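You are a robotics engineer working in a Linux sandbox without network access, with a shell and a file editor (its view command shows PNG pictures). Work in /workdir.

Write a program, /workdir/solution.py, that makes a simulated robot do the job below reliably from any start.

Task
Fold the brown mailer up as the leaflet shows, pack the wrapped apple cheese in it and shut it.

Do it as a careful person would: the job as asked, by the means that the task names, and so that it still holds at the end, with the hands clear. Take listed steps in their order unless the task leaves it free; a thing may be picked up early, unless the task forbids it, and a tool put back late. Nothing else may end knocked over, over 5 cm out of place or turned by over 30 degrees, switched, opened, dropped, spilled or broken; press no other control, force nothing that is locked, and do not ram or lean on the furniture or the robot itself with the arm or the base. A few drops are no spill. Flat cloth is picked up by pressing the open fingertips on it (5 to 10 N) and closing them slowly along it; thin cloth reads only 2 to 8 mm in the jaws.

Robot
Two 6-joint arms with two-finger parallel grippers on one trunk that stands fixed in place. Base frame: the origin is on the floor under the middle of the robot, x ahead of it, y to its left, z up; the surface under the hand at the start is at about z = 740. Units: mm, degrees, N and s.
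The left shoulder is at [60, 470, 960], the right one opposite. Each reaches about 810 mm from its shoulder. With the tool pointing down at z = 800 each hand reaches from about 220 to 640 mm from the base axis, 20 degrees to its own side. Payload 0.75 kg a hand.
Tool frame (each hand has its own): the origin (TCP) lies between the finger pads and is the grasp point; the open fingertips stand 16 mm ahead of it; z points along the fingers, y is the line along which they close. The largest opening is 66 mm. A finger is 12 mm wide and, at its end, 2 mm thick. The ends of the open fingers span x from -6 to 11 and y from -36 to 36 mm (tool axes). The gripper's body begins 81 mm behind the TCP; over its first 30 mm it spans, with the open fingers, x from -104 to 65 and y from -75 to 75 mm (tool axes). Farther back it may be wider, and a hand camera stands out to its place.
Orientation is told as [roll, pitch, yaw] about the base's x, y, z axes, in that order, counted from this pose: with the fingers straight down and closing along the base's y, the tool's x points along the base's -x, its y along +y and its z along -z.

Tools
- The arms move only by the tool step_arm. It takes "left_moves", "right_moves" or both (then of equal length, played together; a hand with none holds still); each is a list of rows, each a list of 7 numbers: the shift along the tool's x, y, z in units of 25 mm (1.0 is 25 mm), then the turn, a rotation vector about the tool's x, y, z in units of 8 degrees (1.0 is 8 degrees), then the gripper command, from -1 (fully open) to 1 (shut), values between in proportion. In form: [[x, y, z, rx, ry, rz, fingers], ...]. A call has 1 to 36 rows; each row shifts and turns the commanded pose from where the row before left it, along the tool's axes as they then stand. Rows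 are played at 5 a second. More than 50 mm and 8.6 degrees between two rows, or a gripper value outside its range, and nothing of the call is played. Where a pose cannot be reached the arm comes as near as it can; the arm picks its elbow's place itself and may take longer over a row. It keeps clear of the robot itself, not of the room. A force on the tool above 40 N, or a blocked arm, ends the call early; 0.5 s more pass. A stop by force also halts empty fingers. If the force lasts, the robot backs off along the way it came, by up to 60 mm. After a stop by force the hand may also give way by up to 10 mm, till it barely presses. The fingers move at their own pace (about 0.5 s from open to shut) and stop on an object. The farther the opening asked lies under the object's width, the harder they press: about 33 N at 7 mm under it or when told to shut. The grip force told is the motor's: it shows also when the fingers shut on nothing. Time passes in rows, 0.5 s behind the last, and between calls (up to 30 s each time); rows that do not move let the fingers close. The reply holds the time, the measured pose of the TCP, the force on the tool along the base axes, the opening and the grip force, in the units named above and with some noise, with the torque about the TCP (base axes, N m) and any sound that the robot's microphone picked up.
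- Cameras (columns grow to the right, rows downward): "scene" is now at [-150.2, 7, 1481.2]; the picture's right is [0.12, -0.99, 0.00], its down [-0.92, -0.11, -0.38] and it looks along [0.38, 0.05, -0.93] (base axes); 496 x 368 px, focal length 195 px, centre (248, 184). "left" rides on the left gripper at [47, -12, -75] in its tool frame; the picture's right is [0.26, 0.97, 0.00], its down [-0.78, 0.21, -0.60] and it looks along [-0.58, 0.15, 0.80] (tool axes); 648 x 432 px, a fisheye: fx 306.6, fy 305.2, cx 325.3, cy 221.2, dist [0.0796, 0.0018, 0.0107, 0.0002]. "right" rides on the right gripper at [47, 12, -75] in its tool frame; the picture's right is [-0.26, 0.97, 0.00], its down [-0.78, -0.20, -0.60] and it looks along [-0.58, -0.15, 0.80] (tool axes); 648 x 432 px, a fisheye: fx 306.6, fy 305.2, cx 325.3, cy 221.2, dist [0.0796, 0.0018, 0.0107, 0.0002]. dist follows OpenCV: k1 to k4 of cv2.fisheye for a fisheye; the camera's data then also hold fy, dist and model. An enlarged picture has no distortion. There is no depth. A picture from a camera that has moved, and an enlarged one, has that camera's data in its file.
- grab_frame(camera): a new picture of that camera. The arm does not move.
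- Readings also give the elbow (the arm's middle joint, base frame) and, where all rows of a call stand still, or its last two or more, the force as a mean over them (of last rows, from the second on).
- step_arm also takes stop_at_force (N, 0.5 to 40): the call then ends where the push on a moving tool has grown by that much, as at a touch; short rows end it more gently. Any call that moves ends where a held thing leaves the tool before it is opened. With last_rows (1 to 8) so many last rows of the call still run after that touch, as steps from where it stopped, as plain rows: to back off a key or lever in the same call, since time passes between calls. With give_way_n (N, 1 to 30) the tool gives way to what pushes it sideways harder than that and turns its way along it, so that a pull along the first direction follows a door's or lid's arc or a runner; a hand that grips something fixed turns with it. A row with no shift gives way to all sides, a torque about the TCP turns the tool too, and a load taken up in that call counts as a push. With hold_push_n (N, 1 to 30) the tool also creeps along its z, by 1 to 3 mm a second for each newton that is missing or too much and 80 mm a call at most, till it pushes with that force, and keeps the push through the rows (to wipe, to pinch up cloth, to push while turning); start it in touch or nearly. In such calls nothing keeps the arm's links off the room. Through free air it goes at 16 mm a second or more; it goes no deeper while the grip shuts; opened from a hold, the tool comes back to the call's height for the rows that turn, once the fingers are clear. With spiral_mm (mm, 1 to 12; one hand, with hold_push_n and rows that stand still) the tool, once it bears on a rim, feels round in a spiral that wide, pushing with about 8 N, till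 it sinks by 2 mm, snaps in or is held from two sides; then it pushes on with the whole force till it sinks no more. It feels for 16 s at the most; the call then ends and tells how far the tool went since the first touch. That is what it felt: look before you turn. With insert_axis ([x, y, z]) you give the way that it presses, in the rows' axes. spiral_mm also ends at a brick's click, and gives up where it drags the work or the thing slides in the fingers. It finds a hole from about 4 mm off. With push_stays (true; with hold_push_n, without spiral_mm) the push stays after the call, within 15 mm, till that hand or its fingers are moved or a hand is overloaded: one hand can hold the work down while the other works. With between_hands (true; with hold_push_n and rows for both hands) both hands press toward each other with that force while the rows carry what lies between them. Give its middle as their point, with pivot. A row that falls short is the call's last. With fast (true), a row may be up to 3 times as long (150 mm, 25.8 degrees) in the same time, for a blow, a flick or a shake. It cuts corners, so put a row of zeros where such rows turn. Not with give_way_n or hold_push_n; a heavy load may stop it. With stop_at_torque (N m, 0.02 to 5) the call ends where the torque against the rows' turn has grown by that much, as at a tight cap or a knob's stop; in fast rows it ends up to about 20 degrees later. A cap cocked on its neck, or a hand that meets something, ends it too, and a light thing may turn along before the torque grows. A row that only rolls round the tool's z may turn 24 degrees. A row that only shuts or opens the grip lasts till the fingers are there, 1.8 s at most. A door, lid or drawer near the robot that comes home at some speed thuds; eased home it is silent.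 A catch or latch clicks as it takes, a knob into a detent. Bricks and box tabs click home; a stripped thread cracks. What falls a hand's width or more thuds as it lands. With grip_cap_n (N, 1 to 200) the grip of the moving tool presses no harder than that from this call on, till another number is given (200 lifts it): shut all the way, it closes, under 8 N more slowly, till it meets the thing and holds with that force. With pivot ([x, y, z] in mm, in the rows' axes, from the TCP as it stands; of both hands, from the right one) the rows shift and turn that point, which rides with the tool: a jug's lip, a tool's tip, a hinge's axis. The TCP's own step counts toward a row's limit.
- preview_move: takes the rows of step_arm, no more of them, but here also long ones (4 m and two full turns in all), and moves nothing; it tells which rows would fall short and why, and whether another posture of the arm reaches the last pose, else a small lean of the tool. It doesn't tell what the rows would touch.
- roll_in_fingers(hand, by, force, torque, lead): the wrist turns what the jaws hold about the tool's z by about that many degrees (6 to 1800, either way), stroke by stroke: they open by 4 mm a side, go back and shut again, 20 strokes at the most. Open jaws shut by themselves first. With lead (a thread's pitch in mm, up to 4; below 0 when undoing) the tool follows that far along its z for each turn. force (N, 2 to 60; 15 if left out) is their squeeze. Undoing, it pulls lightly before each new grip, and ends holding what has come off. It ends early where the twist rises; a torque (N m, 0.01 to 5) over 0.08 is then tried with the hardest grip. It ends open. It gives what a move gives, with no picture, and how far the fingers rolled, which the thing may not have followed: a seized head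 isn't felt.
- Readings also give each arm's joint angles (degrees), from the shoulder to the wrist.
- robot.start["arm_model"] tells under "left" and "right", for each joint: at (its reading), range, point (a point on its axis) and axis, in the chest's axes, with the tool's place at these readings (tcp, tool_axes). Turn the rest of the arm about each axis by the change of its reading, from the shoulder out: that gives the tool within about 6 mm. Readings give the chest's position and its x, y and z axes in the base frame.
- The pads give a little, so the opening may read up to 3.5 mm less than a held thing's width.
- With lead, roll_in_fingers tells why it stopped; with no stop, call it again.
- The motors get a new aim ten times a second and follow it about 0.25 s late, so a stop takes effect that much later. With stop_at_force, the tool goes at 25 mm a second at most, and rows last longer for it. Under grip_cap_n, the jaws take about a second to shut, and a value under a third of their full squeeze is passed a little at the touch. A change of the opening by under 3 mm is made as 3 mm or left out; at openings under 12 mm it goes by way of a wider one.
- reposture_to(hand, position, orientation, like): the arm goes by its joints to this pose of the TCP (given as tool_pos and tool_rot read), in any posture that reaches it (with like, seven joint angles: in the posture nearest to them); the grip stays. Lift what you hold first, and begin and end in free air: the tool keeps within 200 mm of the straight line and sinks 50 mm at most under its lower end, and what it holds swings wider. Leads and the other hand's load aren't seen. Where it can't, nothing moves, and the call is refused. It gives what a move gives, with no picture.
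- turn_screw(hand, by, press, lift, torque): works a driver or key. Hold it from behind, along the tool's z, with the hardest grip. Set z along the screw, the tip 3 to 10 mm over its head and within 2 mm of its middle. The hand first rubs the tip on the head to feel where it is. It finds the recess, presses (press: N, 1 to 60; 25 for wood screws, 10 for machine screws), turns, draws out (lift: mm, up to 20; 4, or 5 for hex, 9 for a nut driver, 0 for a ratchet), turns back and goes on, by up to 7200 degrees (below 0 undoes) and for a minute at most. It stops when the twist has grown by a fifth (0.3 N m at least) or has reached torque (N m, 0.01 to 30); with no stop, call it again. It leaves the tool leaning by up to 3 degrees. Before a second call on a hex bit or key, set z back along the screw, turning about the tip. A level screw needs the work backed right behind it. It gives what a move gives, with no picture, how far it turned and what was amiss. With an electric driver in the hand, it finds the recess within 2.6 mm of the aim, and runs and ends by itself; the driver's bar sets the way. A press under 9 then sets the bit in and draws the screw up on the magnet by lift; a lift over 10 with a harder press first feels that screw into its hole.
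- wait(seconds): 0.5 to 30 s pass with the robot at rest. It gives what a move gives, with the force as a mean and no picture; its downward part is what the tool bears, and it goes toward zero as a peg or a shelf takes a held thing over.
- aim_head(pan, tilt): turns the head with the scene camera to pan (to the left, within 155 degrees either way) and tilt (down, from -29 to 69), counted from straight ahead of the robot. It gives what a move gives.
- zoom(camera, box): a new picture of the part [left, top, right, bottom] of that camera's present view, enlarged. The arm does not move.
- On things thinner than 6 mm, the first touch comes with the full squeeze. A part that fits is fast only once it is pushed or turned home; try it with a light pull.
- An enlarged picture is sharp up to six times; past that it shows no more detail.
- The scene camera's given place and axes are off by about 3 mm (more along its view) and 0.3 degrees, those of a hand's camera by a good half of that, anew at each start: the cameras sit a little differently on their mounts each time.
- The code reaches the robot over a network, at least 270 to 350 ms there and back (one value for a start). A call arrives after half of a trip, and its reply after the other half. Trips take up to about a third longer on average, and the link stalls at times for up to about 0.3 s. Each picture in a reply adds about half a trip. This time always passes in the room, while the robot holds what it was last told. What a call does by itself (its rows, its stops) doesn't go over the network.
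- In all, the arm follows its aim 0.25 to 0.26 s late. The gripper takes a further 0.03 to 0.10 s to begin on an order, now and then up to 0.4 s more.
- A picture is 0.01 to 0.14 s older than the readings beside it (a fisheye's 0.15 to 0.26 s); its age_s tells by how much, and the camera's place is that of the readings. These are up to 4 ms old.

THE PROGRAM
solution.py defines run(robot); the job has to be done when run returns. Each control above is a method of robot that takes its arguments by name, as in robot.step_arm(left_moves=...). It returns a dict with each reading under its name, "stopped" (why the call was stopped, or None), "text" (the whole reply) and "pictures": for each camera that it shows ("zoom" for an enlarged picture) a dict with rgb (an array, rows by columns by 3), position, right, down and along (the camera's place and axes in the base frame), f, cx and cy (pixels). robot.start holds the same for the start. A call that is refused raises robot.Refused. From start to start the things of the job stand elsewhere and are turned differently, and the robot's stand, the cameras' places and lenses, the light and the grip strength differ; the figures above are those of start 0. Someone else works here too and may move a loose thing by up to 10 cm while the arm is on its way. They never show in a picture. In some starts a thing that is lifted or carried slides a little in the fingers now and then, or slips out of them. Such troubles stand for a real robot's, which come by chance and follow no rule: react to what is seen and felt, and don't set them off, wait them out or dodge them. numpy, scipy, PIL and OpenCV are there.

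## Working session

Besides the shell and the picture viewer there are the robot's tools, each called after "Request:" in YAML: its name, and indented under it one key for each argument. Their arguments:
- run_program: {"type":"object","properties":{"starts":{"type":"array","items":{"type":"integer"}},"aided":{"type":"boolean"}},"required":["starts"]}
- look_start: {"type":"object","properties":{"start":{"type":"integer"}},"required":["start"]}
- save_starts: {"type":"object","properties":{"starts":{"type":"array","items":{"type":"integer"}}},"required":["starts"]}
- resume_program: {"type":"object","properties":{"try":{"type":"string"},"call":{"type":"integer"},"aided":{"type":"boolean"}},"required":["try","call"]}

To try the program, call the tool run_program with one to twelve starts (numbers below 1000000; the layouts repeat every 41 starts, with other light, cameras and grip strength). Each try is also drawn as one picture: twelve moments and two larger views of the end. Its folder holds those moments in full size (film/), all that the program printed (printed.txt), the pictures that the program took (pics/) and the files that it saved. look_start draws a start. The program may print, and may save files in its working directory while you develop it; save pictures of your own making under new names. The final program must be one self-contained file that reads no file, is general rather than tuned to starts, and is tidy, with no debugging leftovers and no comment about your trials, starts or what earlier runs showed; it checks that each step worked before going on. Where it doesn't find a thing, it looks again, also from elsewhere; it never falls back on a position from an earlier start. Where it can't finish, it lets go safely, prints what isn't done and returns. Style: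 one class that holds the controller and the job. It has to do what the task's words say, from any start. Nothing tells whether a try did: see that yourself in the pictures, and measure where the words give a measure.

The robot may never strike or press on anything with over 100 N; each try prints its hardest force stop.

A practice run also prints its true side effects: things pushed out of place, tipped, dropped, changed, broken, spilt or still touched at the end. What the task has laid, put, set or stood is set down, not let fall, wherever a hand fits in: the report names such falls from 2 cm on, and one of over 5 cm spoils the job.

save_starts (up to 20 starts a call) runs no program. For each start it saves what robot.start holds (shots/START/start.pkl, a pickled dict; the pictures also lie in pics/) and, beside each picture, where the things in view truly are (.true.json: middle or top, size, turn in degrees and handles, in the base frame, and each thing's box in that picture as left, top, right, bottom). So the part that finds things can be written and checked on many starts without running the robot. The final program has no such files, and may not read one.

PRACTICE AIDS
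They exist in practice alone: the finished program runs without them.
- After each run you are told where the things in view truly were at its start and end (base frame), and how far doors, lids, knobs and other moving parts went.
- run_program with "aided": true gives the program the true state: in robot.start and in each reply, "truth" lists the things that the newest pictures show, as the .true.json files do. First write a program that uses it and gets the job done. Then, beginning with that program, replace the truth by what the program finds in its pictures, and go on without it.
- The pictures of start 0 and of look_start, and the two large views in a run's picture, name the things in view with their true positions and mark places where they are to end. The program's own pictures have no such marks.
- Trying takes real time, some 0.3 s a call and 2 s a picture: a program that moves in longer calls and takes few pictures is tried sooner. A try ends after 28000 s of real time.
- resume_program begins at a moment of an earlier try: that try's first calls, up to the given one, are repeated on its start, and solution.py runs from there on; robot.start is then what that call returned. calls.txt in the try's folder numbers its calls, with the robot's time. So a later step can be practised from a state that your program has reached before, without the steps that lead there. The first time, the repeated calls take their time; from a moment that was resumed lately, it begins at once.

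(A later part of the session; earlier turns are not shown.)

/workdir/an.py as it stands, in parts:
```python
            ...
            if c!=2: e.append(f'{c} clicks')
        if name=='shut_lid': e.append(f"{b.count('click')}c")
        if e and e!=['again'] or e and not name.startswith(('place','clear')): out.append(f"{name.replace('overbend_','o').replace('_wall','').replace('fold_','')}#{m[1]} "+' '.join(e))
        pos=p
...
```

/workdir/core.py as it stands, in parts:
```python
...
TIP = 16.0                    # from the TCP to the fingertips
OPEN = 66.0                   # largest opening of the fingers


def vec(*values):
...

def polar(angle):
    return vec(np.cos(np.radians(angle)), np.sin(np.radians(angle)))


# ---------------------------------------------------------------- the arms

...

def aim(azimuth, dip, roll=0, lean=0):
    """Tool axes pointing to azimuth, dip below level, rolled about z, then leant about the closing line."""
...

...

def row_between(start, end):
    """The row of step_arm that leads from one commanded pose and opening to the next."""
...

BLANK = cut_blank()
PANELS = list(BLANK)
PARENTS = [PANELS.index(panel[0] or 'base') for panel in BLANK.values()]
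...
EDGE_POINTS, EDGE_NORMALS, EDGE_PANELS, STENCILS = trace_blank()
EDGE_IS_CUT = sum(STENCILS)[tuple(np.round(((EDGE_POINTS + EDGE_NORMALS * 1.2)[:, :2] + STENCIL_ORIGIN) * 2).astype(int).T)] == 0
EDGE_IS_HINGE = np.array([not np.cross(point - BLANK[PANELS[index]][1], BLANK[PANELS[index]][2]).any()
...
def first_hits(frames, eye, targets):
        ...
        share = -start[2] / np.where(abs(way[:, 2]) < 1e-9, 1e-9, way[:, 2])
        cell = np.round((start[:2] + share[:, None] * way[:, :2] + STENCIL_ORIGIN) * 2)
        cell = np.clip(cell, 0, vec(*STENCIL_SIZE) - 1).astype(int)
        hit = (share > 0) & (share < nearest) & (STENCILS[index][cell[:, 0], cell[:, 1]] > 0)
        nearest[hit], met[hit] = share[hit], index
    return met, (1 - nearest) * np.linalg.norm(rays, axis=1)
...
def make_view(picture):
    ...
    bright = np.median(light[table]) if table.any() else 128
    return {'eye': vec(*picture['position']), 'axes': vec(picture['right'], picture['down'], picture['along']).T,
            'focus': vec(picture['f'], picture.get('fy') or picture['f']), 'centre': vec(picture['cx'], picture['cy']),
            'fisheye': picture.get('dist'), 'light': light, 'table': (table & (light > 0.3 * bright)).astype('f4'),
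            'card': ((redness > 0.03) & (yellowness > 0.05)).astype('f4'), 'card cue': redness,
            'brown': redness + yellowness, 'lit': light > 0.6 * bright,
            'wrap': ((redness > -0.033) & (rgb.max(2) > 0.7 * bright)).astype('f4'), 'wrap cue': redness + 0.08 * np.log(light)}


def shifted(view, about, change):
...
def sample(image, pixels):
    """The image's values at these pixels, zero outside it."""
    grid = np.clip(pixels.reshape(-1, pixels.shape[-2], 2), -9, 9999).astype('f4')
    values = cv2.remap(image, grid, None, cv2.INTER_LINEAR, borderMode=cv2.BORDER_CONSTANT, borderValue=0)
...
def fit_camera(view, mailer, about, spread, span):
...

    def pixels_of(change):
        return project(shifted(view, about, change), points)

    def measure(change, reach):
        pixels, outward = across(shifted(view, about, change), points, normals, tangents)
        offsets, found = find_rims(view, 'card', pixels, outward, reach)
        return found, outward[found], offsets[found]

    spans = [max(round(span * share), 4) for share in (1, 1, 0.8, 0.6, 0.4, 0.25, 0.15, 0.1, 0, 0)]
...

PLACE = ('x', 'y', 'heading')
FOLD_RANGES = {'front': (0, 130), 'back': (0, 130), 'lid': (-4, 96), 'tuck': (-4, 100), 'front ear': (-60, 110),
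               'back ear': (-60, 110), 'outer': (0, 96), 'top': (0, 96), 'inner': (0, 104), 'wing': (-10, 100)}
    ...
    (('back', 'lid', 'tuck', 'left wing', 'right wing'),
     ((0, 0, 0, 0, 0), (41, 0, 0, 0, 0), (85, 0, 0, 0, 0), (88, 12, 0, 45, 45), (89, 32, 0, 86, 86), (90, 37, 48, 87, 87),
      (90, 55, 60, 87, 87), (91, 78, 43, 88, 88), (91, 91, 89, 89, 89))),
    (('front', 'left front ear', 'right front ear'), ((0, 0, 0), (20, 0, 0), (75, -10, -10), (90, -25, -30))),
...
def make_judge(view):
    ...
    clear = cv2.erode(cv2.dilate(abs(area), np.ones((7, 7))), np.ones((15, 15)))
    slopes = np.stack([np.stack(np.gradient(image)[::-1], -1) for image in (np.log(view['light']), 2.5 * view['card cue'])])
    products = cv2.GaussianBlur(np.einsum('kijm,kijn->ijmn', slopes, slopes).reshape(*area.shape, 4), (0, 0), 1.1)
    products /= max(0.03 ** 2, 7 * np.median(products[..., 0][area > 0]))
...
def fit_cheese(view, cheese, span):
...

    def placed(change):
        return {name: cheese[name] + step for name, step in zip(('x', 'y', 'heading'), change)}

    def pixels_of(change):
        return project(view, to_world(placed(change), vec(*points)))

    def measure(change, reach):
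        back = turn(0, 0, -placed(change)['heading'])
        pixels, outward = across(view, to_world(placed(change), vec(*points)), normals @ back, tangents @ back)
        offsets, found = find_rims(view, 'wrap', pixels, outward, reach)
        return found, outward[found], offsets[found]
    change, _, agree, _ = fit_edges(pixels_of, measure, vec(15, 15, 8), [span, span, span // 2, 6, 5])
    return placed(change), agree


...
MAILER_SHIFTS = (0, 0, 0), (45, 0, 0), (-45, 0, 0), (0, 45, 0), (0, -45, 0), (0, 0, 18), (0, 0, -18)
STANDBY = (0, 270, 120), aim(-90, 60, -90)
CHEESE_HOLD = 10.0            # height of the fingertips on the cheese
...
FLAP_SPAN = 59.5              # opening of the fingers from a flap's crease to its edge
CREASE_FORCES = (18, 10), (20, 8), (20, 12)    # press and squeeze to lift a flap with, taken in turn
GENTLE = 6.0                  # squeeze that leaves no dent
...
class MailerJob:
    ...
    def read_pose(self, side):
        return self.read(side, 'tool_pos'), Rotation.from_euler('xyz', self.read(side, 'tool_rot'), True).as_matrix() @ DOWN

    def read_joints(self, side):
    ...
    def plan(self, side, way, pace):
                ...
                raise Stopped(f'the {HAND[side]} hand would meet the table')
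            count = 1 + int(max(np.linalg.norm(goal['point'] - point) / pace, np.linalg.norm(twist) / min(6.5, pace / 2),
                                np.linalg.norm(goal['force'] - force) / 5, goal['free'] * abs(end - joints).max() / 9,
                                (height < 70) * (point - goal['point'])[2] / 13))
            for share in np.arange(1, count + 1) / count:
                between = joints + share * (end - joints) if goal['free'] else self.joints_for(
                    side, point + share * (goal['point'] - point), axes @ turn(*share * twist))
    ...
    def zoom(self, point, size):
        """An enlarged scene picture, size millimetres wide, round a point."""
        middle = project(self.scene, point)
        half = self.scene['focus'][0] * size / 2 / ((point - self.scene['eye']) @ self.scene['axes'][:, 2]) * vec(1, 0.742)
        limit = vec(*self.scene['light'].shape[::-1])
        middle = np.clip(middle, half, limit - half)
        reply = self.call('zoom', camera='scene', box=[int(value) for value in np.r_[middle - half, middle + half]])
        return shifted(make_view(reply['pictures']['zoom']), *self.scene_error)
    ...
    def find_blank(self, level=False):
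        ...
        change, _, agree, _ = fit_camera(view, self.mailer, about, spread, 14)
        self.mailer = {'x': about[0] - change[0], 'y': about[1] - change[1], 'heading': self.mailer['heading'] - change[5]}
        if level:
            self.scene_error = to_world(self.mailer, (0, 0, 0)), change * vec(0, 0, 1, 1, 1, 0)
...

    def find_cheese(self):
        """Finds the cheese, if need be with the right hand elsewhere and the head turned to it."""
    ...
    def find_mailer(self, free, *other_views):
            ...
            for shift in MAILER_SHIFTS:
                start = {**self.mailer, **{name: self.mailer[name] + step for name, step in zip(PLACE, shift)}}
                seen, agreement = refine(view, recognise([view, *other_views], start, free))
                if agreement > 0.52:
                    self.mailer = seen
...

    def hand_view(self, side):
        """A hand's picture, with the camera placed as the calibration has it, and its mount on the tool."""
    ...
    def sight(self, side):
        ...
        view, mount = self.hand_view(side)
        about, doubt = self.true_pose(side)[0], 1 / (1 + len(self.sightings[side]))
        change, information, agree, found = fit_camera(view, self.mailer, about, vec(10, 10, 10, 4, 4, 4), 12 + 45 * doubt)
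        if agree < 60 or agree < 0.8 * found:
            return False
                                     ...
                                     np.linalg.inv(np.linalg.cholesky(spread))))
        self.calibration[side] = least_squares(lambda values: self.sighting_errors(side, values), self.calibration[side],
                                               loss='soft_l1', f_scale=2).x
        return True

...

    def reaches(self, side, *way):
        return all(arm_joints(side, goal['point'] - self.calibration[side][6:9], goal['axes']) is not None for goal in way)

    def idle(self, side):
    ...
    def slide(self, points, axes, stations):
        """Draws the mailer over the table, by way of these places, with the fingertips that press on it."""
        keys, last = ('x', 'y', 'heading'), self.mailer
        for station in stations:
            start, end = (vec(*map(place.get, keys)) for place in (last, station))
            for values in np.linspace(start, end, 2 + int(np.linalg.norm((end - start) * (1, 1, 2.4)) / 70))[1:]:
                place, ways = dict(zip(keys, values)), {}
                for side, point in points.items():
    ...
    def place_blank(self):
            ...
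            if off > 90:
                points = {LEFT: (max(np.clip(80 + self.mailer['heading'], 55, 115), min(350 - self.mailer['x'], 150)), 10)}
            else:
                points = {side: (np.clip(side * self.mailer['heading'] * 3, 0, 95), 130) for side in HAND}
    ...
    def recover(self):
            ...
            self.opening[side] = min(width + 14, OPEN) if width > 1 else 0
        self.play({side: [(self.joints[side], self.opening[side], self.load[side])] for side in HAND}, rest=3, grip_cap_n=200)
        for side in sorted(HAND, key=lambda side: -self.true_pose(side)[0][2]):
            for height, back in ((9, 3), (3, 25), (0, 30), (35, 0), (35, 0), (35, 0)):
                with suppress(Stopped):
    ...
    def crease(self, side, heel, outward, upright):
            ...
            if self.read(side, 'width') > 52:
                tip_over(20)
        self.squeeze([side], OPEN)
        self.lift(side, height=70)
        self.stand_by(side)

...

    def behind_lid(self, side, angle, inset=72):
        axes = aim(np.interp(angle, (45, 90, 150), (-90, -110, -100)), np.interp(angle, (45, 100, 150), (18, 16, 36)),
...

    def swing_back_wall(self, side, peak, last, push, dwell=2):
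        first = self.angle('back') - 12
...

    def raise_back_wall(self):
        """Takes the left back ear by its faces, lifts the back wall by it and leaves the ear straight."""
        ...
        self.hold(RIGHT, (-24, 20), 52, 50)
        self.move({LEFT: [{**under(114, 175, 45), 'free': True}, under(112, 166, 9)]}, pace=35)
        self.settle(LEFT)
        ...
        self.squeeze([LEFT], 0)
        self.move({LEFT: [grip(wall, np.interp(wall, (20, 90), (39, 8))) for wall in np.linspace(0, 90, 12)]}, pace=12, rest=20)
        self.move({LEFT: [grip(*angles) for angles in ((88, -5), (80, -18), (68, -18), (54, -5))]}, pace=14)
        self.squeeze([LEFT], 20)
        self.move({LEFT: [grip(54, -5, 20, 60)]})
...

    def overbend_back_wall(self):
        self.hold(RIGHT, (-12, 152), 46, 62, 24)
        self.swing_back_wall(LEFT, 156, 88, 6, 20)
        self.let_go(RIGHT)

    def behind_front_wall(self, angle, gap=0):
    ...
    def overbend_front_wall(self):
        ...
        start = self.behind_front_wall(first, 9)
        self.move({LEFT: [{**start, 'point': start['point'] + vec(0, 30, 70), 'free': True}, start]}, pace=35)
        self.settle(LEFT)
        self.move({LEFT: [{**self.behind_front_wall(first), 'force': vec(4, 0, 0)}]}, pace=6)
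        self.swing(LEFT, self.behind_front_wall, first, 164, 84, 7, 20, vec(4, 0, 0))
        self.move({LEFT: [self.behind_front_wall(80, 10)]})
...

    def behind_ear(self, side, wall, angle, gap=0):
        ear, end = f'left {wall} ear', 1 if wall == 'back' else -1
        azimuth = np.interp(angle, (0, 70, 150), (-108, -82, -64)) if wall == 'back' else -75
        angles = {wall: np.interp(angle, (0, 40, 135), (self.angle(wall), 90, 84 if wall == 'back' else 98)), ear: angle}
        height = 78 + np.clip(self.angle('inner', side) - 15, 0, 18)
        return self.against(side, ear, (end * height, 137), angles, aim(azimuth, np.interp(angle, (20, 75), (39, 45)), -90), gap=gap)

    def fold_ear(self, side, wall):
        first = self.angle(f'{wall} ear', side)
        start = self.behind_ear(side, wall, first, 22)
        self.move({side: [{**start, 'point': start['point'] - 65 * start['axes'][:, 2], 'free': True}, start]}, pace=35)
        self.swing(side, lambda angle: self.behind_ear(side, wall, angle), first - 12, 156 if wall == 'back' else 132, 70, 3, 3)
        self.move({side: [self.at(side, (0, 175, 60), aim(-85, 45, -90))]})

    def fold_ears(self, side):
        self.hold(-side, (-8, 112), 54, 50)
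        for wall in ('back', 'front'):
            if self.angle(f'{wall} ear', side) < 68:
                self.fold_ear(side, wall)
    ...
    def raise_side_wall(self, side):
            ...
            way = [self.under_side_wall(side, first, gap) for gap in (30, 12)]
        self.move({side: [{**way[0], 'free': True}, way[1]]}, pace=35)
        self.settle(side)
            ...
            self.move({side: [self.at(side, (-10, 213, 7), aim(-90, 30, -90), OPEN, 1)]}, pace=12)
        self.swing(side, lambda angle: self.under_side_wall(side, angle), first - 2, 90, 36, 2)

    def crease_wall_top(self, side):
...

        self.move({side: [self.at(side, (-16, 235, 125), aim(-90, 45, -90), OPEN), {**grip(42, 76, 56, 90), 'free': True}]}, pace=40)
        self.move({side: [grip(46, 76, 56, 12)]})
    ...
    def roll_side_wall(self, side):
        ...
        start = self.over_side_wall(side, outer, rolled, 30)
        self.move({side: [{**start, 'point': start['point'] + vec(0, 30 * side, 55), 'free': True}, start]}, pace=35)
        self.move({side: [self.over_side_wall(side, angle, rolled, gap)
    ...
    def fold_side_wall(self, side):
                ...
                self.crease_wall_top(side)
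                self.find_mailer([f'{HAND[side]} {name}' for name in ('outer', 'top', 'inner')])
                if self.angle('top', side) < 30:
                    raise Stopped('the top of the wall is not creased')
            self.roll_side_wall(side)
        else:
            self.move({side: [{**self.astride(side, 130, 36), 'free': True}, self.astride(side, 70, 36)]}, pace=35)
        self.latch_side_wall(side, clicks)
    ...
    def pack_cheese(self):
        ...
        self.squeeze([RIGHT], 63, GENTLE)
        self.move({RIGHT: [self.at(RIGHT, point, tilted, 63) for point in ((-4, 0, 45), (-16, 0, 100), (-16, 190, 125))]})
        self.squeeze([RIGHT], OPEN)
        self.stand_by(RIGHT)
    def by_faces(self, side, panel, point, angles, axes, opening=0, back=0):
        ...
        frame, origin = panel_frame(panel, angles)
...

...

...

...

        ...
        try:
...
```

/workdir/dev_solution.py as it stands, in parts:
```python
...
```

```bash
cd /workdir; python3 - <<'P'
s=open('core.py').read()
def R(a,b):
    global s
    assert s.count(a)==1,(s.count(a),a)
    s=s.replace(a,b)
R("(18, 10), (20, 8), (20, 12)","(18, 10), (20, 13), (20, 8)")
R("""                tip_over(20)
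        self.squeeze([side], OPEN)
""","""                tip_over(20)
        if self.read(side, 'width') > 20:
            self.squeeze([side], OPEN)
""")
R("EDGE_IS_CUT = sum(STENCILS)[tuple(np.round(((EDGE_POINTS + EDGE_NORMALS * 1.2)[:, :2] + STENCIL_ORIGIN) * 2).astype(int).T)] == 0",
  "EDGE_IS_CUT = sum(STENCILS)[stencil_cells((EDGE_POINTS + EDGE_NORMALS * 1.2)[:, :2])] == 0")
R("""BLANK = cut_blank()
""",'''def stencil_cells(points):
    """Indices of the stencils' cells that lie under these points of the flat blank."""
    return tuple(np.clip(np.round((points + STENCIL_ORIGIN) * 2), 0, vec(*STENCIL_SIZE) - 1).astype(int).T)


BLANK = cut_blank()
''')
R("""        cell = np.round((start[:2] + share[:, None] * way[:, :2] + STENCIL_ORIGIN) * 2)
        cell = np.clip(cell, 0, vec(*STENCIL_SIZE) - 1).astype(int)
        hit = (share > 0) & (share < nearest) & (STENCILS[index][cell[:, 0], cell[:, 1]] > 0)
""","""        on_card = STENCILS[index][stencil_cells(start[:2] + share[:, None] * way[:, :2])] > 0
        hit = (share > 0) & (share < nearest) & on_card
""")
R("""    return {'eye': vec(*picture['position']), 'axes': vec(picture['right'], picture['down'], picture['along']).T,
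            'focus': vec(picture['f'], picture.get('fy') or picture['f']), 'centre': vec(picture['cx'], picture['cy']),
            'fisheye': picture.get('dist'), 'light': light, 'table': (table & (light > 0.3 * bright)).astype('f4'),
            'card': ((redness > 0.03) & (yellowness > 0.05)).astype('f4'), 'card cue': redness,
            'brown': redness + yellowness, 'lit': light > 0.6 * bright,
            'wrap': ((redness > -0.033) & (rgb.max(2) > 0.7 * bright)).astype('f4'), 'wrap cue': redness + 0.08 * np.log(light)}
""","""    return {'eye': vec(*picture['position']), 'axes': vec(picture['right'], picture['down'], picture['along']).T,
            'focus': vec(picture['f'], picture.get('fy') or picture['f']), 'centre': vec(picture['cx'], picture['cy']),
            'fisheye': picture.get('dist'), 'light': light, 'lit': light > 0.6 * bright, 'brown': redness + yellowness,
            'table': (table & (light > 0.3 * bright)).astype('f4'),
            'card': ((redness > 0.03) & (yellowness > 0.05)).astype('f4'), 'card cue': redness,
            'wrap': ((redness > -0.033) & (rgb.max(2) > 0.7 * bright)).astype('f4'),
            'wrap cue': redness + 0.08 * np.log(light)}
""")
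R("""(89, 32, 0, 86, 86), (90, 37, 48, 87, 87),
      (90, 55,""","""(89, 32, 0, 86, 86),
      (90, 37, 48, 87, 87), (90, 55,""")
R("""    slopes = np.stack([np.stack(np.gradient(image)[::-1], -1) for image in (np.log(view['light']), 2.5 * view['card cue'])])
""","""    cues = np.log(view['light']), 2.5 * view['card cue']
    slopes = np.stack([np.stack(np.gradient(cue)[::-1], -1) for cue in cues])
""")
R("""        return self.read(side, 'tool_pos'), Rotation.from_euler('xyz', self.read(side, 'tool_rot'), True).as_matrix() @ DOWN
""","""        rotation = Rotation.from_euler('xyz', self.read(side, 'tool_rot'), degrees=True)
        return self.read(side, 'tool_pos'), rotation.as_matrix() @ DOWN
""")
R("""            count = 1 + int(max(np.linalg.norm(goal['point'] - point) / pace, np.linalg.norm(twist) / min(6.5, pace / 2),
                                np.linalg.norm(goal['force'] - force) / 5, goal['free'] * abs(end - joints).max() / 9,
""","""            count = 1 + int(max(np.linalg.norm(goal['point'] - point) / pace,
                                np.linalg.norm(twist) / min(6.5, pace / 2),
                                np.linalg.norm(goal['force'] - force) / 5,
                                goal['free'] * abs(end - joints).max() / 9,
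""")
R("""        middle = project(self.scene, point)
        half = self.scene['focus'][0] * size / 2 / ((point - self.scene['eye']) @ self.scene['axes'][:, 2]) * vec(1, 0.742)
        limit = vec(*self.scene['light'].shape[::-1])
        middle = np.clip(middle, half, limit - half)
""","""        depth, limit = (point - self.scene['eye']) @ self.scene['axes'][:, 2], vec(*self.scene['light'].shape[::-1])
        half = self.scene['focus'][0] * size / 2 / depth * limit / limit[0]
        middle = np.clip(project(self.scene, point), half, limit - half)
""")
R("""        self.mailer = {'x': about[0] - change[0], 'y': about[1] - change[1], 'heading': self.mailer['heading'] - change[5]}
""","""        self.mailer = displaced(self.mailer, -change[[0, 1, 5]])
""")
R("""def aim(azimuth""",'''def displaced(place, change):
    """A thing on the table after a change of its x, y and heading."""
    return {**place, **{name: place[name] + step for name, step in zip(PLACE, change)}}


def aim(azimuth''')
R("PLACE = ('x', 'y', 'heading')\n","")
R("OPEN = 66.0                   # largest opening of the fingers\n","OPEN = 66.0                   # largest opening of the fingers\nPLACE = ('x', 'y', 'heading')  # the keys that tell where a thing lies on the table\n")
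R("""                start = {**self.mailer, **{name: self.mailer[name] + step for name, step in zip(PLACE, shift)}}
                seen, agreement = refine(view, recognise([view, *other_views], start, free))
""","""                seen, agreement = refine(view, recognise([view, *other_views], displaced(self.mailer, shift), free))
""")
R("""    def placed(change):
        return {name: cheese[name] + step for name, step in zip(('x', 'y', 'heading'), change)}

    def pixels_of(change):
        return project(view, to_world(placed(change), vec(*points)))

    def measure(change, reach):
        back = turn(0, 0, -placed(change)['heading'])
        pixels, outward = across(view, to_world(placed(change), vec(*points)), normals @ back, tangents @ back)
""","""    def pixels_of(change):
        return project(view, to_world(displaced(cheese, change), vec(*points)))

    def measure(change, reach):
        place = displaced(cheese, change)
        back = turn(0, 0, -place['heading'])
        pixels, outward = across(view, to_world(place, vec(*points)), normals @ back, tangents @ back)
""")
R("    return placed(change), agree\n","    return displaced(cheese, change), agree\n")
R("""        about, doubt = self.true_pose(side)[0], 1 / (1 + len(self.sightings[side]))
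        change, information, agree, found = fit_camera(view, self.mailer, about, vec(10, 10, 10, 4, 4, 4), 12 + 45 * doubt)
""","""        about, span = self.true_pose(side)[0], 12 + 45 / (1 + len(self.sightings[side]))
        change, information, agree, found = fit_camera(view, self.mailer, about, vec(10, 10, 10, 4, 4, 4), span)
""")
R("""        self.calibration[side] = least_squares(lambda values: self.sighting_errors(side, values), self.calibration[side],
                                               loss='soft_l1', f_scale=2).x
""","""        self.calibration[side] = least_squares(lambda values: self.sighting_errors(side, values),
                                               self.calibration[side], loss='soft_l1', f_scale=2).x
""")
R("""    def reaches(self, side, *way):
        return all(arm_joints(side, goal['point'] - self.calibration[side][6:9], goal['axes']) is not None for goal in way)
""","""    def reaches(self, side, goal):
        return arm_joints(side, goal['point'] - self.calibration[side][6:9], goal['axes']) is not None
""")
R("""                points = {LEFT: (max(np.clip(80 + self.mailer['heading'], 55, 115), min(350 - self.mailer['x'], 150)), 10)}
""","""                ahead = max(np.clip(80 + self.mailer['heading'], 55, 115), min(350 - self.mailer['x'], 150))
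                points = {LEFT: (ahead, 10)}
""")
R("""        self.play({side: [(self.joints[side], self.opening[side], self.load[side])] for side in HAND}, rest=3, grip_cap_n=200)
""","""        self.play({side: [(self.joints[side], self.opening[side], self.load[side])] for side in HAND},
                  rest=3, grip_cap_n=200)
""")
old=s[s.index("    def swing_back_wall("):s.index("    def raise_back_wall(")]
R(old,"")
old=s[s.index("    def behind_lid("):s.index("    def raise_back_wall(")]
R(old,"")
R('''    def overbend_back_wall(self):
        self.hold(RIGHT, (-12, 152), 46, 62, 24)
        self.swing_back_wall(LEFT, 156, 88, 6, 20)
        self.let_go(RIGHT)
''','''    def behind_lid(self, angle, inset=72):
        """The shut fingertips behind the lid, just above its crease, with the back wall at this angle."""
        axes = aim(np.interp(angle, (45, 90, 150), (-90, -110, -100)), np.interp(angle, (45, 100, 150), (18, 16, 36)),
                   np.interp(angle, (45, 100), (-35, 0)))
        return self.against(LEFT, 'lid', (np.interp(angle, (70, 130), (150, 138)), inset), {'back': angle}, axes)

    def overbend_back_wall(self):
        """Bends the back wall far over, so that it springs back to upright."""
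        first = self.angle('back') - 12
        self.hold(RIGHT, (-12, 152), 46, 62, 24)
        self.move({LEFT: [{**self.behind_lid(first + 5, 190), 'free': True}, self.behind_lid(first, 160)]}, pace=40)
        self.move({LEFT: [self.behind_lid(first, 112), self.behind_lid(first + 10)]}, pace=12)
        self.swing(LEFT, self.behind_lid, first + 10, peak=156, last=88, push=6, dwell=20)
        self.move({LEFT: [self.behind_lid(72), self.behind_lid(72, 180)]})
        self.stand_by(LEFT)
        self.let_go(RIGHT)
''')
R("""        self.move({LEFT: [grip(wall, np.interp(wall, (20, 90), (39, 8))) for wall in np.linspace(0, 90, 12)]}, pace=12, rest=20)
""","""        self.move({LEFT: [grip(wall, np.interp(wall, (20, 90), (39, 8))) for wall in np.linspace(0, 90, 12)]},
                  pace=12, rest=20)
""")
old=s[s.index("    def behind_ear("):s.index("    def fold_ears(")]
R(old,'''    def behind_ear(self, side, wall, angle, gap=0):
        """The shut fingertips behind an ear, high enough to clear the side wall; the ear's wall gives as it turns."""
        ear, end = f'left {wall} ear', 1 if wall == 'back' else -1
        azimuth = np.interp(angle, (0, 70, 150), (-108, -82, -64)) if wall == 'back' else -75
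        axes = aim(azimuth, np.interp(angle, (20, 75), (39, 45)), -90)
        lean = np.interp(angle, (0, 40, 135), (self.angle(wall), 90, 84 if wall == 'back' else 98))
        height = 78 + np.clip(self.angle('inner', side) - 15, 0, 18)
        return self.against(side, ear, (end * height, 137), {wall: lean, ear: angle}, axes, gap=gap)

    def fold_ear(self, side, wall):
        first = self.angle(f'{wall} ear', side)
        start = self.behind_ear(side, wall, first, 22)
        self.move({side: [approach(start, -65 * start['axes'][:, 2]), start]}, pace=35)
        self.swing(side, lambda angle: self.behind_ear(side, wall, angle), first - 12,
                   peak=156 if wall == 'back' else 132, last=70, push=3, dwell=3)
        self.move({side: [self.at(side, (0, 175, 60), aim(-85, 45, -90))]})

''')
R("def row_between(",'''def approach(goal, offset=0):
    """A waypoint off a goal, to be reached by the joints."""
    return {**goal, 'point': goal['point'] + offset, 'free': True}


def row_between(''')
R("{**self.behind_lid(first + 5, 190), 'free': True}","approach(self.behind_lid(first + 5, 190))")
R("{**under(114, 175, 45), 'free': True}","approach(under(114, 175, 45))")
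R("{**start, 'point': start['point'] + vec(0, 30, 70), 'free': True}","approach(start, vec(0, 30, 70))")
R("[{**way[0], 'free': True}, way[1]]","[approach(way[0]), way[1]]")
R("{**grip(42, 76, 56, 90), 'free': True}","approach(grip(42, 76, 56, 90))")
R("{**start, 'point': start['point'] + vec(0, 30 * side, 55), 'free': True}","approach(start, vec(0, 30 * side, 55))")
R("{**self.astride(side, 130, 36), 'free': True}","approach(self.astride(side, 130, 36))")
R("[{**way[0], 'free': True}] for side","[approach(way[0])] for side")
R("{**grip(*first, 40, 110), 'free': True}","approach(grip(*first, 40, 110))")
R("{**on_wall(135, 105), 'free': True}","approach(on_wall(135, 105))")
R("{**start, 'point': start['point'] - 50 * start['axes'][:, 2], 'free': True}","approach(start, -50 * start['axes'][:, 2])")
R("approach(grip(42, 76, 56, 90))]}, pace=40)","approach(grip(42, 76, 56, 90))]},\n                  pace=40)")
R("self.swing(LEFT, self.behind_front_wall, first, 164, 84, 7, 20, vec(4, 0, 0))","self.swing(LEFT, self.behind_front_wall, first, peak=164, last=84, push=7, dwell=20, bias=vec(4, 0, 0))")
R("first - 2, 90, 36, 2)","first - 2, peak=90, last=36, push=2)")
R("""        self.move({RIGHT: [self.at(RIGHT, point, tilted, 63) for point in ((-4, 0, 45), (-16, 0, 100), (-16, 190, 125))]})
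""","""        way_out = (-4, 0, 45), (-16, 0, 100), (-16, 190, 125)
        self.move({RIGHT: [self.at(RIGHT, point, tilted, 63) for point in way_out]})
""")
R("the fingertips' point and the axes are those in the flat blank.","point and axes are those in the flat blank.")
R("""            return {side: [self.by_faces(side, 'left wing', (205, 121), {'back': self.angle('back'), 'lid': one, 'left wing': (
                part * 90 + (1 - part) * self.angle('wing', side))}, aim(-170, 0, -90), opening, back)
                for one, part in np.broadcast(lid, share)] for side in HAND}
""","""            return {side: [grip(side, *values, opening, back) for values in np.broadcast(lid, share)] for side in HAND}
""")
R("""        def both(lid, share, opening=0, back=0):
""","""        def grip(side, lid, share, opening, back):
            wing = share * 90 + (1 - share) * self.angle('wing', side)
            angles = {'back': self.angle('back'), 'lid': lid, 'left wing': wing}
            return self.by_faces(side, 'left wing', (205, 121), angles, aim(-170, 0, -90), opening, back)

        def both(lid, share, opening=0, back=0):
""")
R("""aim(0, 40), 16), self.at(side, (-50, 210, 130), aim(0, 70), 16)]
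                   for side in HAND}, pace=35)""","""aim(0, 40), 16),
                          self.at(side, (-50, 210, 130), aim(0, 70), 16)] for side in HAND}, pace=35)""")
R("""        def follow(start, end, press, **options):
            self.move({LEFT: [self.over_lid(*angles, press=press) for angles in np.linspace(start, end, 6)]}, pace=8, **options)
""","""        def follow(start, end, press, rest=0):
            way = [self.over_lid(*angles, press=press) for angles in np.linspace(start, end, 6)]
            self.move({LEFT: way}, pace=8, rest=rest)
""")
R("""        keys, last = ('x', 'y', 'heading'), self.mailer
""","""        last = self.mailer
""")
R("map(place.get, keys)","map(place.get, PLACE)"); R("dict(zip(keys, values))","dict(zip(PLACE, values))")
R('''    grid = np.clip(pixels.reshape''','''    if not pixels.size:
        return np.zeros(pixels.shape[:-1] + image.shape[2:])
    grid = np.clip(pixels.reshape''')
open('core.py','w').write(s)
P
awk 'length>120{print NR": "$0}' core.py; python3 - <<'P'
import ast
t=ast.parse(open('/workdir/core.py').read())
print([n.name for n in t.body if isinstance(n,ast.FunctionDef) and not ast.get_docstring(n)])
print([n.name for c in t.body if isinstance(c,ast.ClassDef) for n in c.body if isinstance(n,ast.FunctionDef) and not ast.get_docstring(n)])
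P
```

```text
['vec', 'turn_of', 'polar', 'from_world', 'distance', 'project', 'match_blank', 'match_cheese', 'run']
['__init__', 'call', 'read', 'read_pose', 'read_joints', 'true_pose', 'joints_for', 'camera_pose', 'sighting_errors', 'reaches', 'squeeze', 'holds_cheese', 'angle', 'stand_by', 'let_go', 'crease_inner_wall', 'crease_back_ear', 'crease_front_wall', 'overbend_front_wall', 'fold_ear', 'fold_ears', 'under_side_wall', 'raise_side_wall', 'astride', 'roll_side_wall', 'leave_inside', 'rolled', 'wall_stands', 'due_place', 'out_of_place', 'run']
```

```bash
cd /workdir; grep -n 'polar' core.py; python3 - <<'P'
import re
s=open('core.py').read()
def R(a,b):
    global s
    assert s.count(a)==1,(s.count(a),a)
    s=s.replace(a,b)
R(s[s.index("def polar("):s.index("# ---------------------------------------------------------------- the arms")],"")
old=s[s.index("    def find_cheese(self):"):s.index("    def hand_view(")]
R(old,'''    def see_mailer(self, free, other_views=(), reach=1):
        """Looks for the mailer round its last place and reads its free folds; gives the picture that showed it."""
        for size in (560, 700):
            view = self.zoom(to_world(self.mailer, vec(30, 0, 50)), size * np.sqrt(reach))
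            for shift in MAILER_SHIFTS:
                start = displaced(self.mailer, vec(*shift) * reach)
                seen, agreement = refine(view, recognise([view, *other_views], start, free))
                if agreement > 0.52:
                    self.mailer = seen
                    return view
        return None

    def search(self, name, see):
        """Looks for a thing again and again, with the hands elsewhere and the head turned; gives what see gives."""
        for point, pan in SEARCH_POSES:
            self.move({side: [self.at(side, point, aim(0, 90), OPEN, free=True, place=ROBOT)] for side in HAND},
                      pace=45)
            self.call('aim_head', pan=pan, tilt=GAZE['tilt'] - 5)
            self.survey()
            found = see()
            self.call('aim_head', **GAZE)
            self.survey()
            if found:
                self.move({side: [self.idle(side)] for side in HAND}, pace=45)
                return found
        raise Stopped(f'the {name} was not found')

    def find_cheese(self):
        return self.see_cheese() or self.search('cheese', self.see_cheese)

    def look(self):
        """Takes stock of the mailer and, until it is packed, of the cheese; the lid is also seen from the side."""
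        if self.packed:
            self.stand_by(LEFT)
            self.move({RIGHT: [self.at(RIGHT, (-10, 165, 245), aim(-90, 76), OPEN, free=True)]}, pace=45)
            other_views = [self.hand_view(RIGHT)[0]]
            self.stand_by(RIGHT)
            free = [name for name in FOLDS if 'front' not in name and 'back' not in name]
        else:
            other_views, free = [], [name for name in FOLDS if 'top' not in name or self.attempts['fold_ears', LEFT]]
        view = (self.see_mailer(free, other_views)
                or self.search('mailer', lambda: self.see_mailer(free, other_views, reach=2.2)))
        if self.angle('lid') < 15 and all(map(self.wall_stands, HAND)):
            self.packed = shows_cheese_inside(view, self.mailer)
        if not self.packed:
            self.find_cheese()

''')
R("STANDBY = ","SEARCH_POSES = ((280, 470, 200), -15), ((200, 650, 200), -35), ((330, 250, 260), 25)      # hands and head's pan\nSTANDBY = ")
R("""                self.find_mailer([f'{HAND[side]} {name}' for name in ('outer', 'top', 'inner')])
                if self.angle('top', side) < 30:
""","""                self.see_mailer([f'{HAND[side]} {name}' for name in ('outer', 'top', 'inner')])
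                if self.angle('top', side) < 30:
""")
D={'turn_of':'Rotation vector, in degrees, of a rotation matrix.',
'from_world':'The reverse of to_world.',
'project':'The pixels at which a view shows these points.',
'match_blank':'The rough place of the flat blank, and how well it matches there.',
'match_cheese':'The rough place of the cheese, outside the mailer and perhaps near a place, and how well it matches.',
'call':'Uses a tool of the robot, and keeps its readings and what it heard.',
'read_pose':'The TCP and the tool axes as the motors read them.',
'true_pose':'The TCP and the tool axes with the calibration applied.',
'joints_for':'The joint readings at which a hand truly has this pose.',
'camera_pose':"Place and axes of a hand's camera.",
'sighting_errors':'How far a calibration is from zero and from explaining each sighting.',
'squeeze':'Opens or shuts the fingers where the hands stand, pressing no harder than the cap.',
'angle':'The angle of a fold as last seen; 0 is flat.',
'let_go':'Takes a hand that holds the mailer down away to the side.',
'overbend_front_wall':'Bends the front wall far over, so that it springs back to upright.',
'fold_ear':'Pushes one ear far in, so that it springs back to stand along the side.',
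'fold_ears':'Turns in both ears of a side while the other hand holds the mailer.',
'under_side_wall':'The lower fingertip under the end of the side wall, with the outer wall at this angle.',
'raise_side_wall':'Slips a finger under the creased end of a side wall and swings the wall up.',
'astride':'The fingers on either side of a standing side wall.',
'roll_side_wall':'Stands the outer wall up and rolls the inner one over the ears; the other hand makes way midway.',
'leave_inside':'Takes a hand that holds the floor out of the box.',
'rolled':'How far the inner wall is turned from the outer one.',
'out_of_place':'Whether the mailer lies too far from where both hands can work on it.'}
for n,d in D.items():
    m=re.search(r'^( *)def %s\(.*\):\n'%n,s,re.M); s=s[:m.end()]+f'{m[1]}    """{d}"""\n'+s[m.end():]
R("""    def run(self):
        try:
            while step := self.next_step():
""",'''    def run(self):
        """Does the steps that are due until the job is done, or lets go and tells what is left."""
        step = self.next_step()
        try:
            while step:
''')
R("""                self.do(*step)
        except Stopped as problem:
            with suppress(Stopped):
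                self.recover()
            print(f"Not done""","""                self.do(*step)
                step = self.next_step()
        except (Stopped, ValueError, cv2.error) as problem:
            with suppress(Stopped):
                self.recover()
            print(f"Not done""")
open('core.py','w').write(s)

h=open('harness.py').read()
a=h.index("    verbose=False"); b=h.index("    def closeup")
h=h[:a]+'''    def move(s,ways,pace=25,*a,**k):
        try: super().move(ways,pace,*a,**k)
        finally:
            if pace<20 or a or k:
                for side in ways: s.say(side,1,s.fingertip(side,-1),sys._getframe(1).f_code.co_name)
    def squeeze(s,sides,opening,cap=200):
        super().squeeze(sides,opening,cap)
        for side in sides: s.say(side,1,s.fingertip(side,-1),'squeeze',opening,s.read(side,'grip_force'))
    def press(s,points,*a,**k):
        r=super().press(points,*a,**k)
        for side in points: s.say(side,0,'pressed')
        return r
    def see_cheese(s):
        b=s.cheese; ok=super().see_cheese()
        if not ok or b is None or distance(b,s.cheese)>5: log('  seen cheese',ok,s.cheese)
        return ok
'''+h[b:]
h=h.replace("    def find_mailer(s,*a):\n        prev=s.mailer\n        try: return super().find_mailer(*a)","    def see_mailer(s,*a,**k):\n        prev=s.mailer\n        try: return super().see_mailer(*a,**k)").replace("a[0],list(a[1:])","a[0],list(a[1]) if len(a)>1 else []")
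h+='''_refine=core.refine
def refine(v,m):
    r=_refine(v,m)
    if r[1]<0.6: log('  seen mailer',r[1]*100)
    return r
core.refine=refine
'''
open('harness.py','w').write(h)
d=open('dr.py').read().replace("d.find_mailer=","d.see_mailer="); open('dr.py','w').write(d)
d=open('dry.py').read().replace("    def say(s,*a): pass","    def say(s,*a): pass\n    def look(s): pass"); open('dry.py','w').write(d)
a=open('an.py').read()
a=a.replace("""w=re.findall(r' w ([\\d.]+)',b)
            if len(w)!=4: e.append('w'+'/'.join(str(round(float(x))) for x in w[1:]))""","""w=re.findall(r' w ([\\d.]+) .*(?:squeeze 0|tip_over)',b)
            if len(w)!=4 or float(w[-1])<52: e.append('w'+'/'.join(str(round(float(x))) for x in w))""")
a=a.replace("""        e+=[x for x in re.findall(r'press (\\d+ \\d+)',b) if int(x.split()[1])>35]
""","""        F=[(sum(float(v)**2 for v in x.split())**.5) for x in re.findall(r' F \\[(.*?)\\]',b)]
        if F and max(F)>35.5: e.append(f'F{max(F):.0f}')
        e+=['nocheese']*b.count('seen cheese False')
""").replace("""        if name=='shut_lid': e.append(f"{b.count('click')}c")
""","").replace("""[x.replace("'",'') for x in re.findall(r'MISREAD \\d+ (.*)',b)]""","""[x.replace("'",'') for x in re.findall(r'MISREAD \\d+ (.*)',b) if not re.fullmatch(r"{'right wing': '8.>9.'}",x)]""")
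open('an.py','w').write(a)
P
awk 'length>120{print NR": "$0}' core.py; grep -n find_mailer *.py | grep -v '^core_'; cp dev_solution.py solution.py; export OMP_NUM_THREADS=1; python3 dr.py 304 {} 400 2>&1 | cut -c1-250 | tail -22
```

```text
34:def polar(angle):
crease_inner_wall (-1,) 57 rows q5min [45. 37.] |q4,q6|max [45. 67.] 
crease_inner_wall (1,) 59 rows q5min [31. 39.] |q4,q6|max [45. 68.] 
crease_back_ear () 68 rows q5min [38. 39.] |q4,q6|max [45. 56.] 
raise_back_wall () 121 rows q5min [42. 19.] |q4,q6|max [107. 154.] l.rail/table -1@46-48; l.d405/left wing 4@78-78
shift_mailer  67 rows q5min [26. 34.] |q4,q6|max [45. 62.] 
crease_front_wall () 71 rows q5min [48. 49.] |q4,q6|max [40. 51.] 
overbend_front_wall () 124 rows q5min [20. 37.] |q4,q6|max [ 53. 118.] 
overbend_back_wall () 124 rows q5min [49. 38.] |q4,q6|max [ 91. 137.] 
fold_ears (1,) 148 rows q5min [17. 32.] |q4,q6|max [137. 113.] l.d405/left wing -0@56-62
fold_ears (-1,) 149 rows q5min [32. 17.] |q4,q6|max [138. 113.] r.d405/right wing 0@58-62
fold_side_wall (-1,) 306 rows q5min [46. 20.] |q4,q6|max [110. 151.] r.rail/right inner 1@232-272
fold_side_wall (-1,) 75 rows q5min [49. 46.] |q4,q6|max [40. 59.] r.d405/tuck 4@8-66; r.d405/lid 4@12-64; r.d405/right wing 4@14-64
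fold_side_wall (1,) 306 rows q5min [20. 46.] |q4,q6|max [110. 151.] l.d405/left wing 4@202-274; l.d405/lid 4@208-274; l.rail/left inner 1@232-272; l.d405/tuck 4@276-276
fold_side_wall (1,) 75 rows q5min [46. 49.] |q4,q6|max [40. 59.] l.d405/tuck 4@8-66; l.d405/lid 4@12-64; l.d405/left wing 4@14-64
pack_cheese () 92 rows q5min [49. 36.] |q4,q6|max [40. 73.] r.rail/lid 2@54-62
fold_wings () 85 rows q5min [39. 39.] |q4,q6|max [ 92. 145.] 
crease_tuck () 55 rows q5min [52. 49.] |q4,q6|max [120. 115.] 
shut_lid () 113 rows q5min [41. 36.] |q4,q6|max [144.  91.] 
The mailer is folded and shut, with the cheese in it.
```

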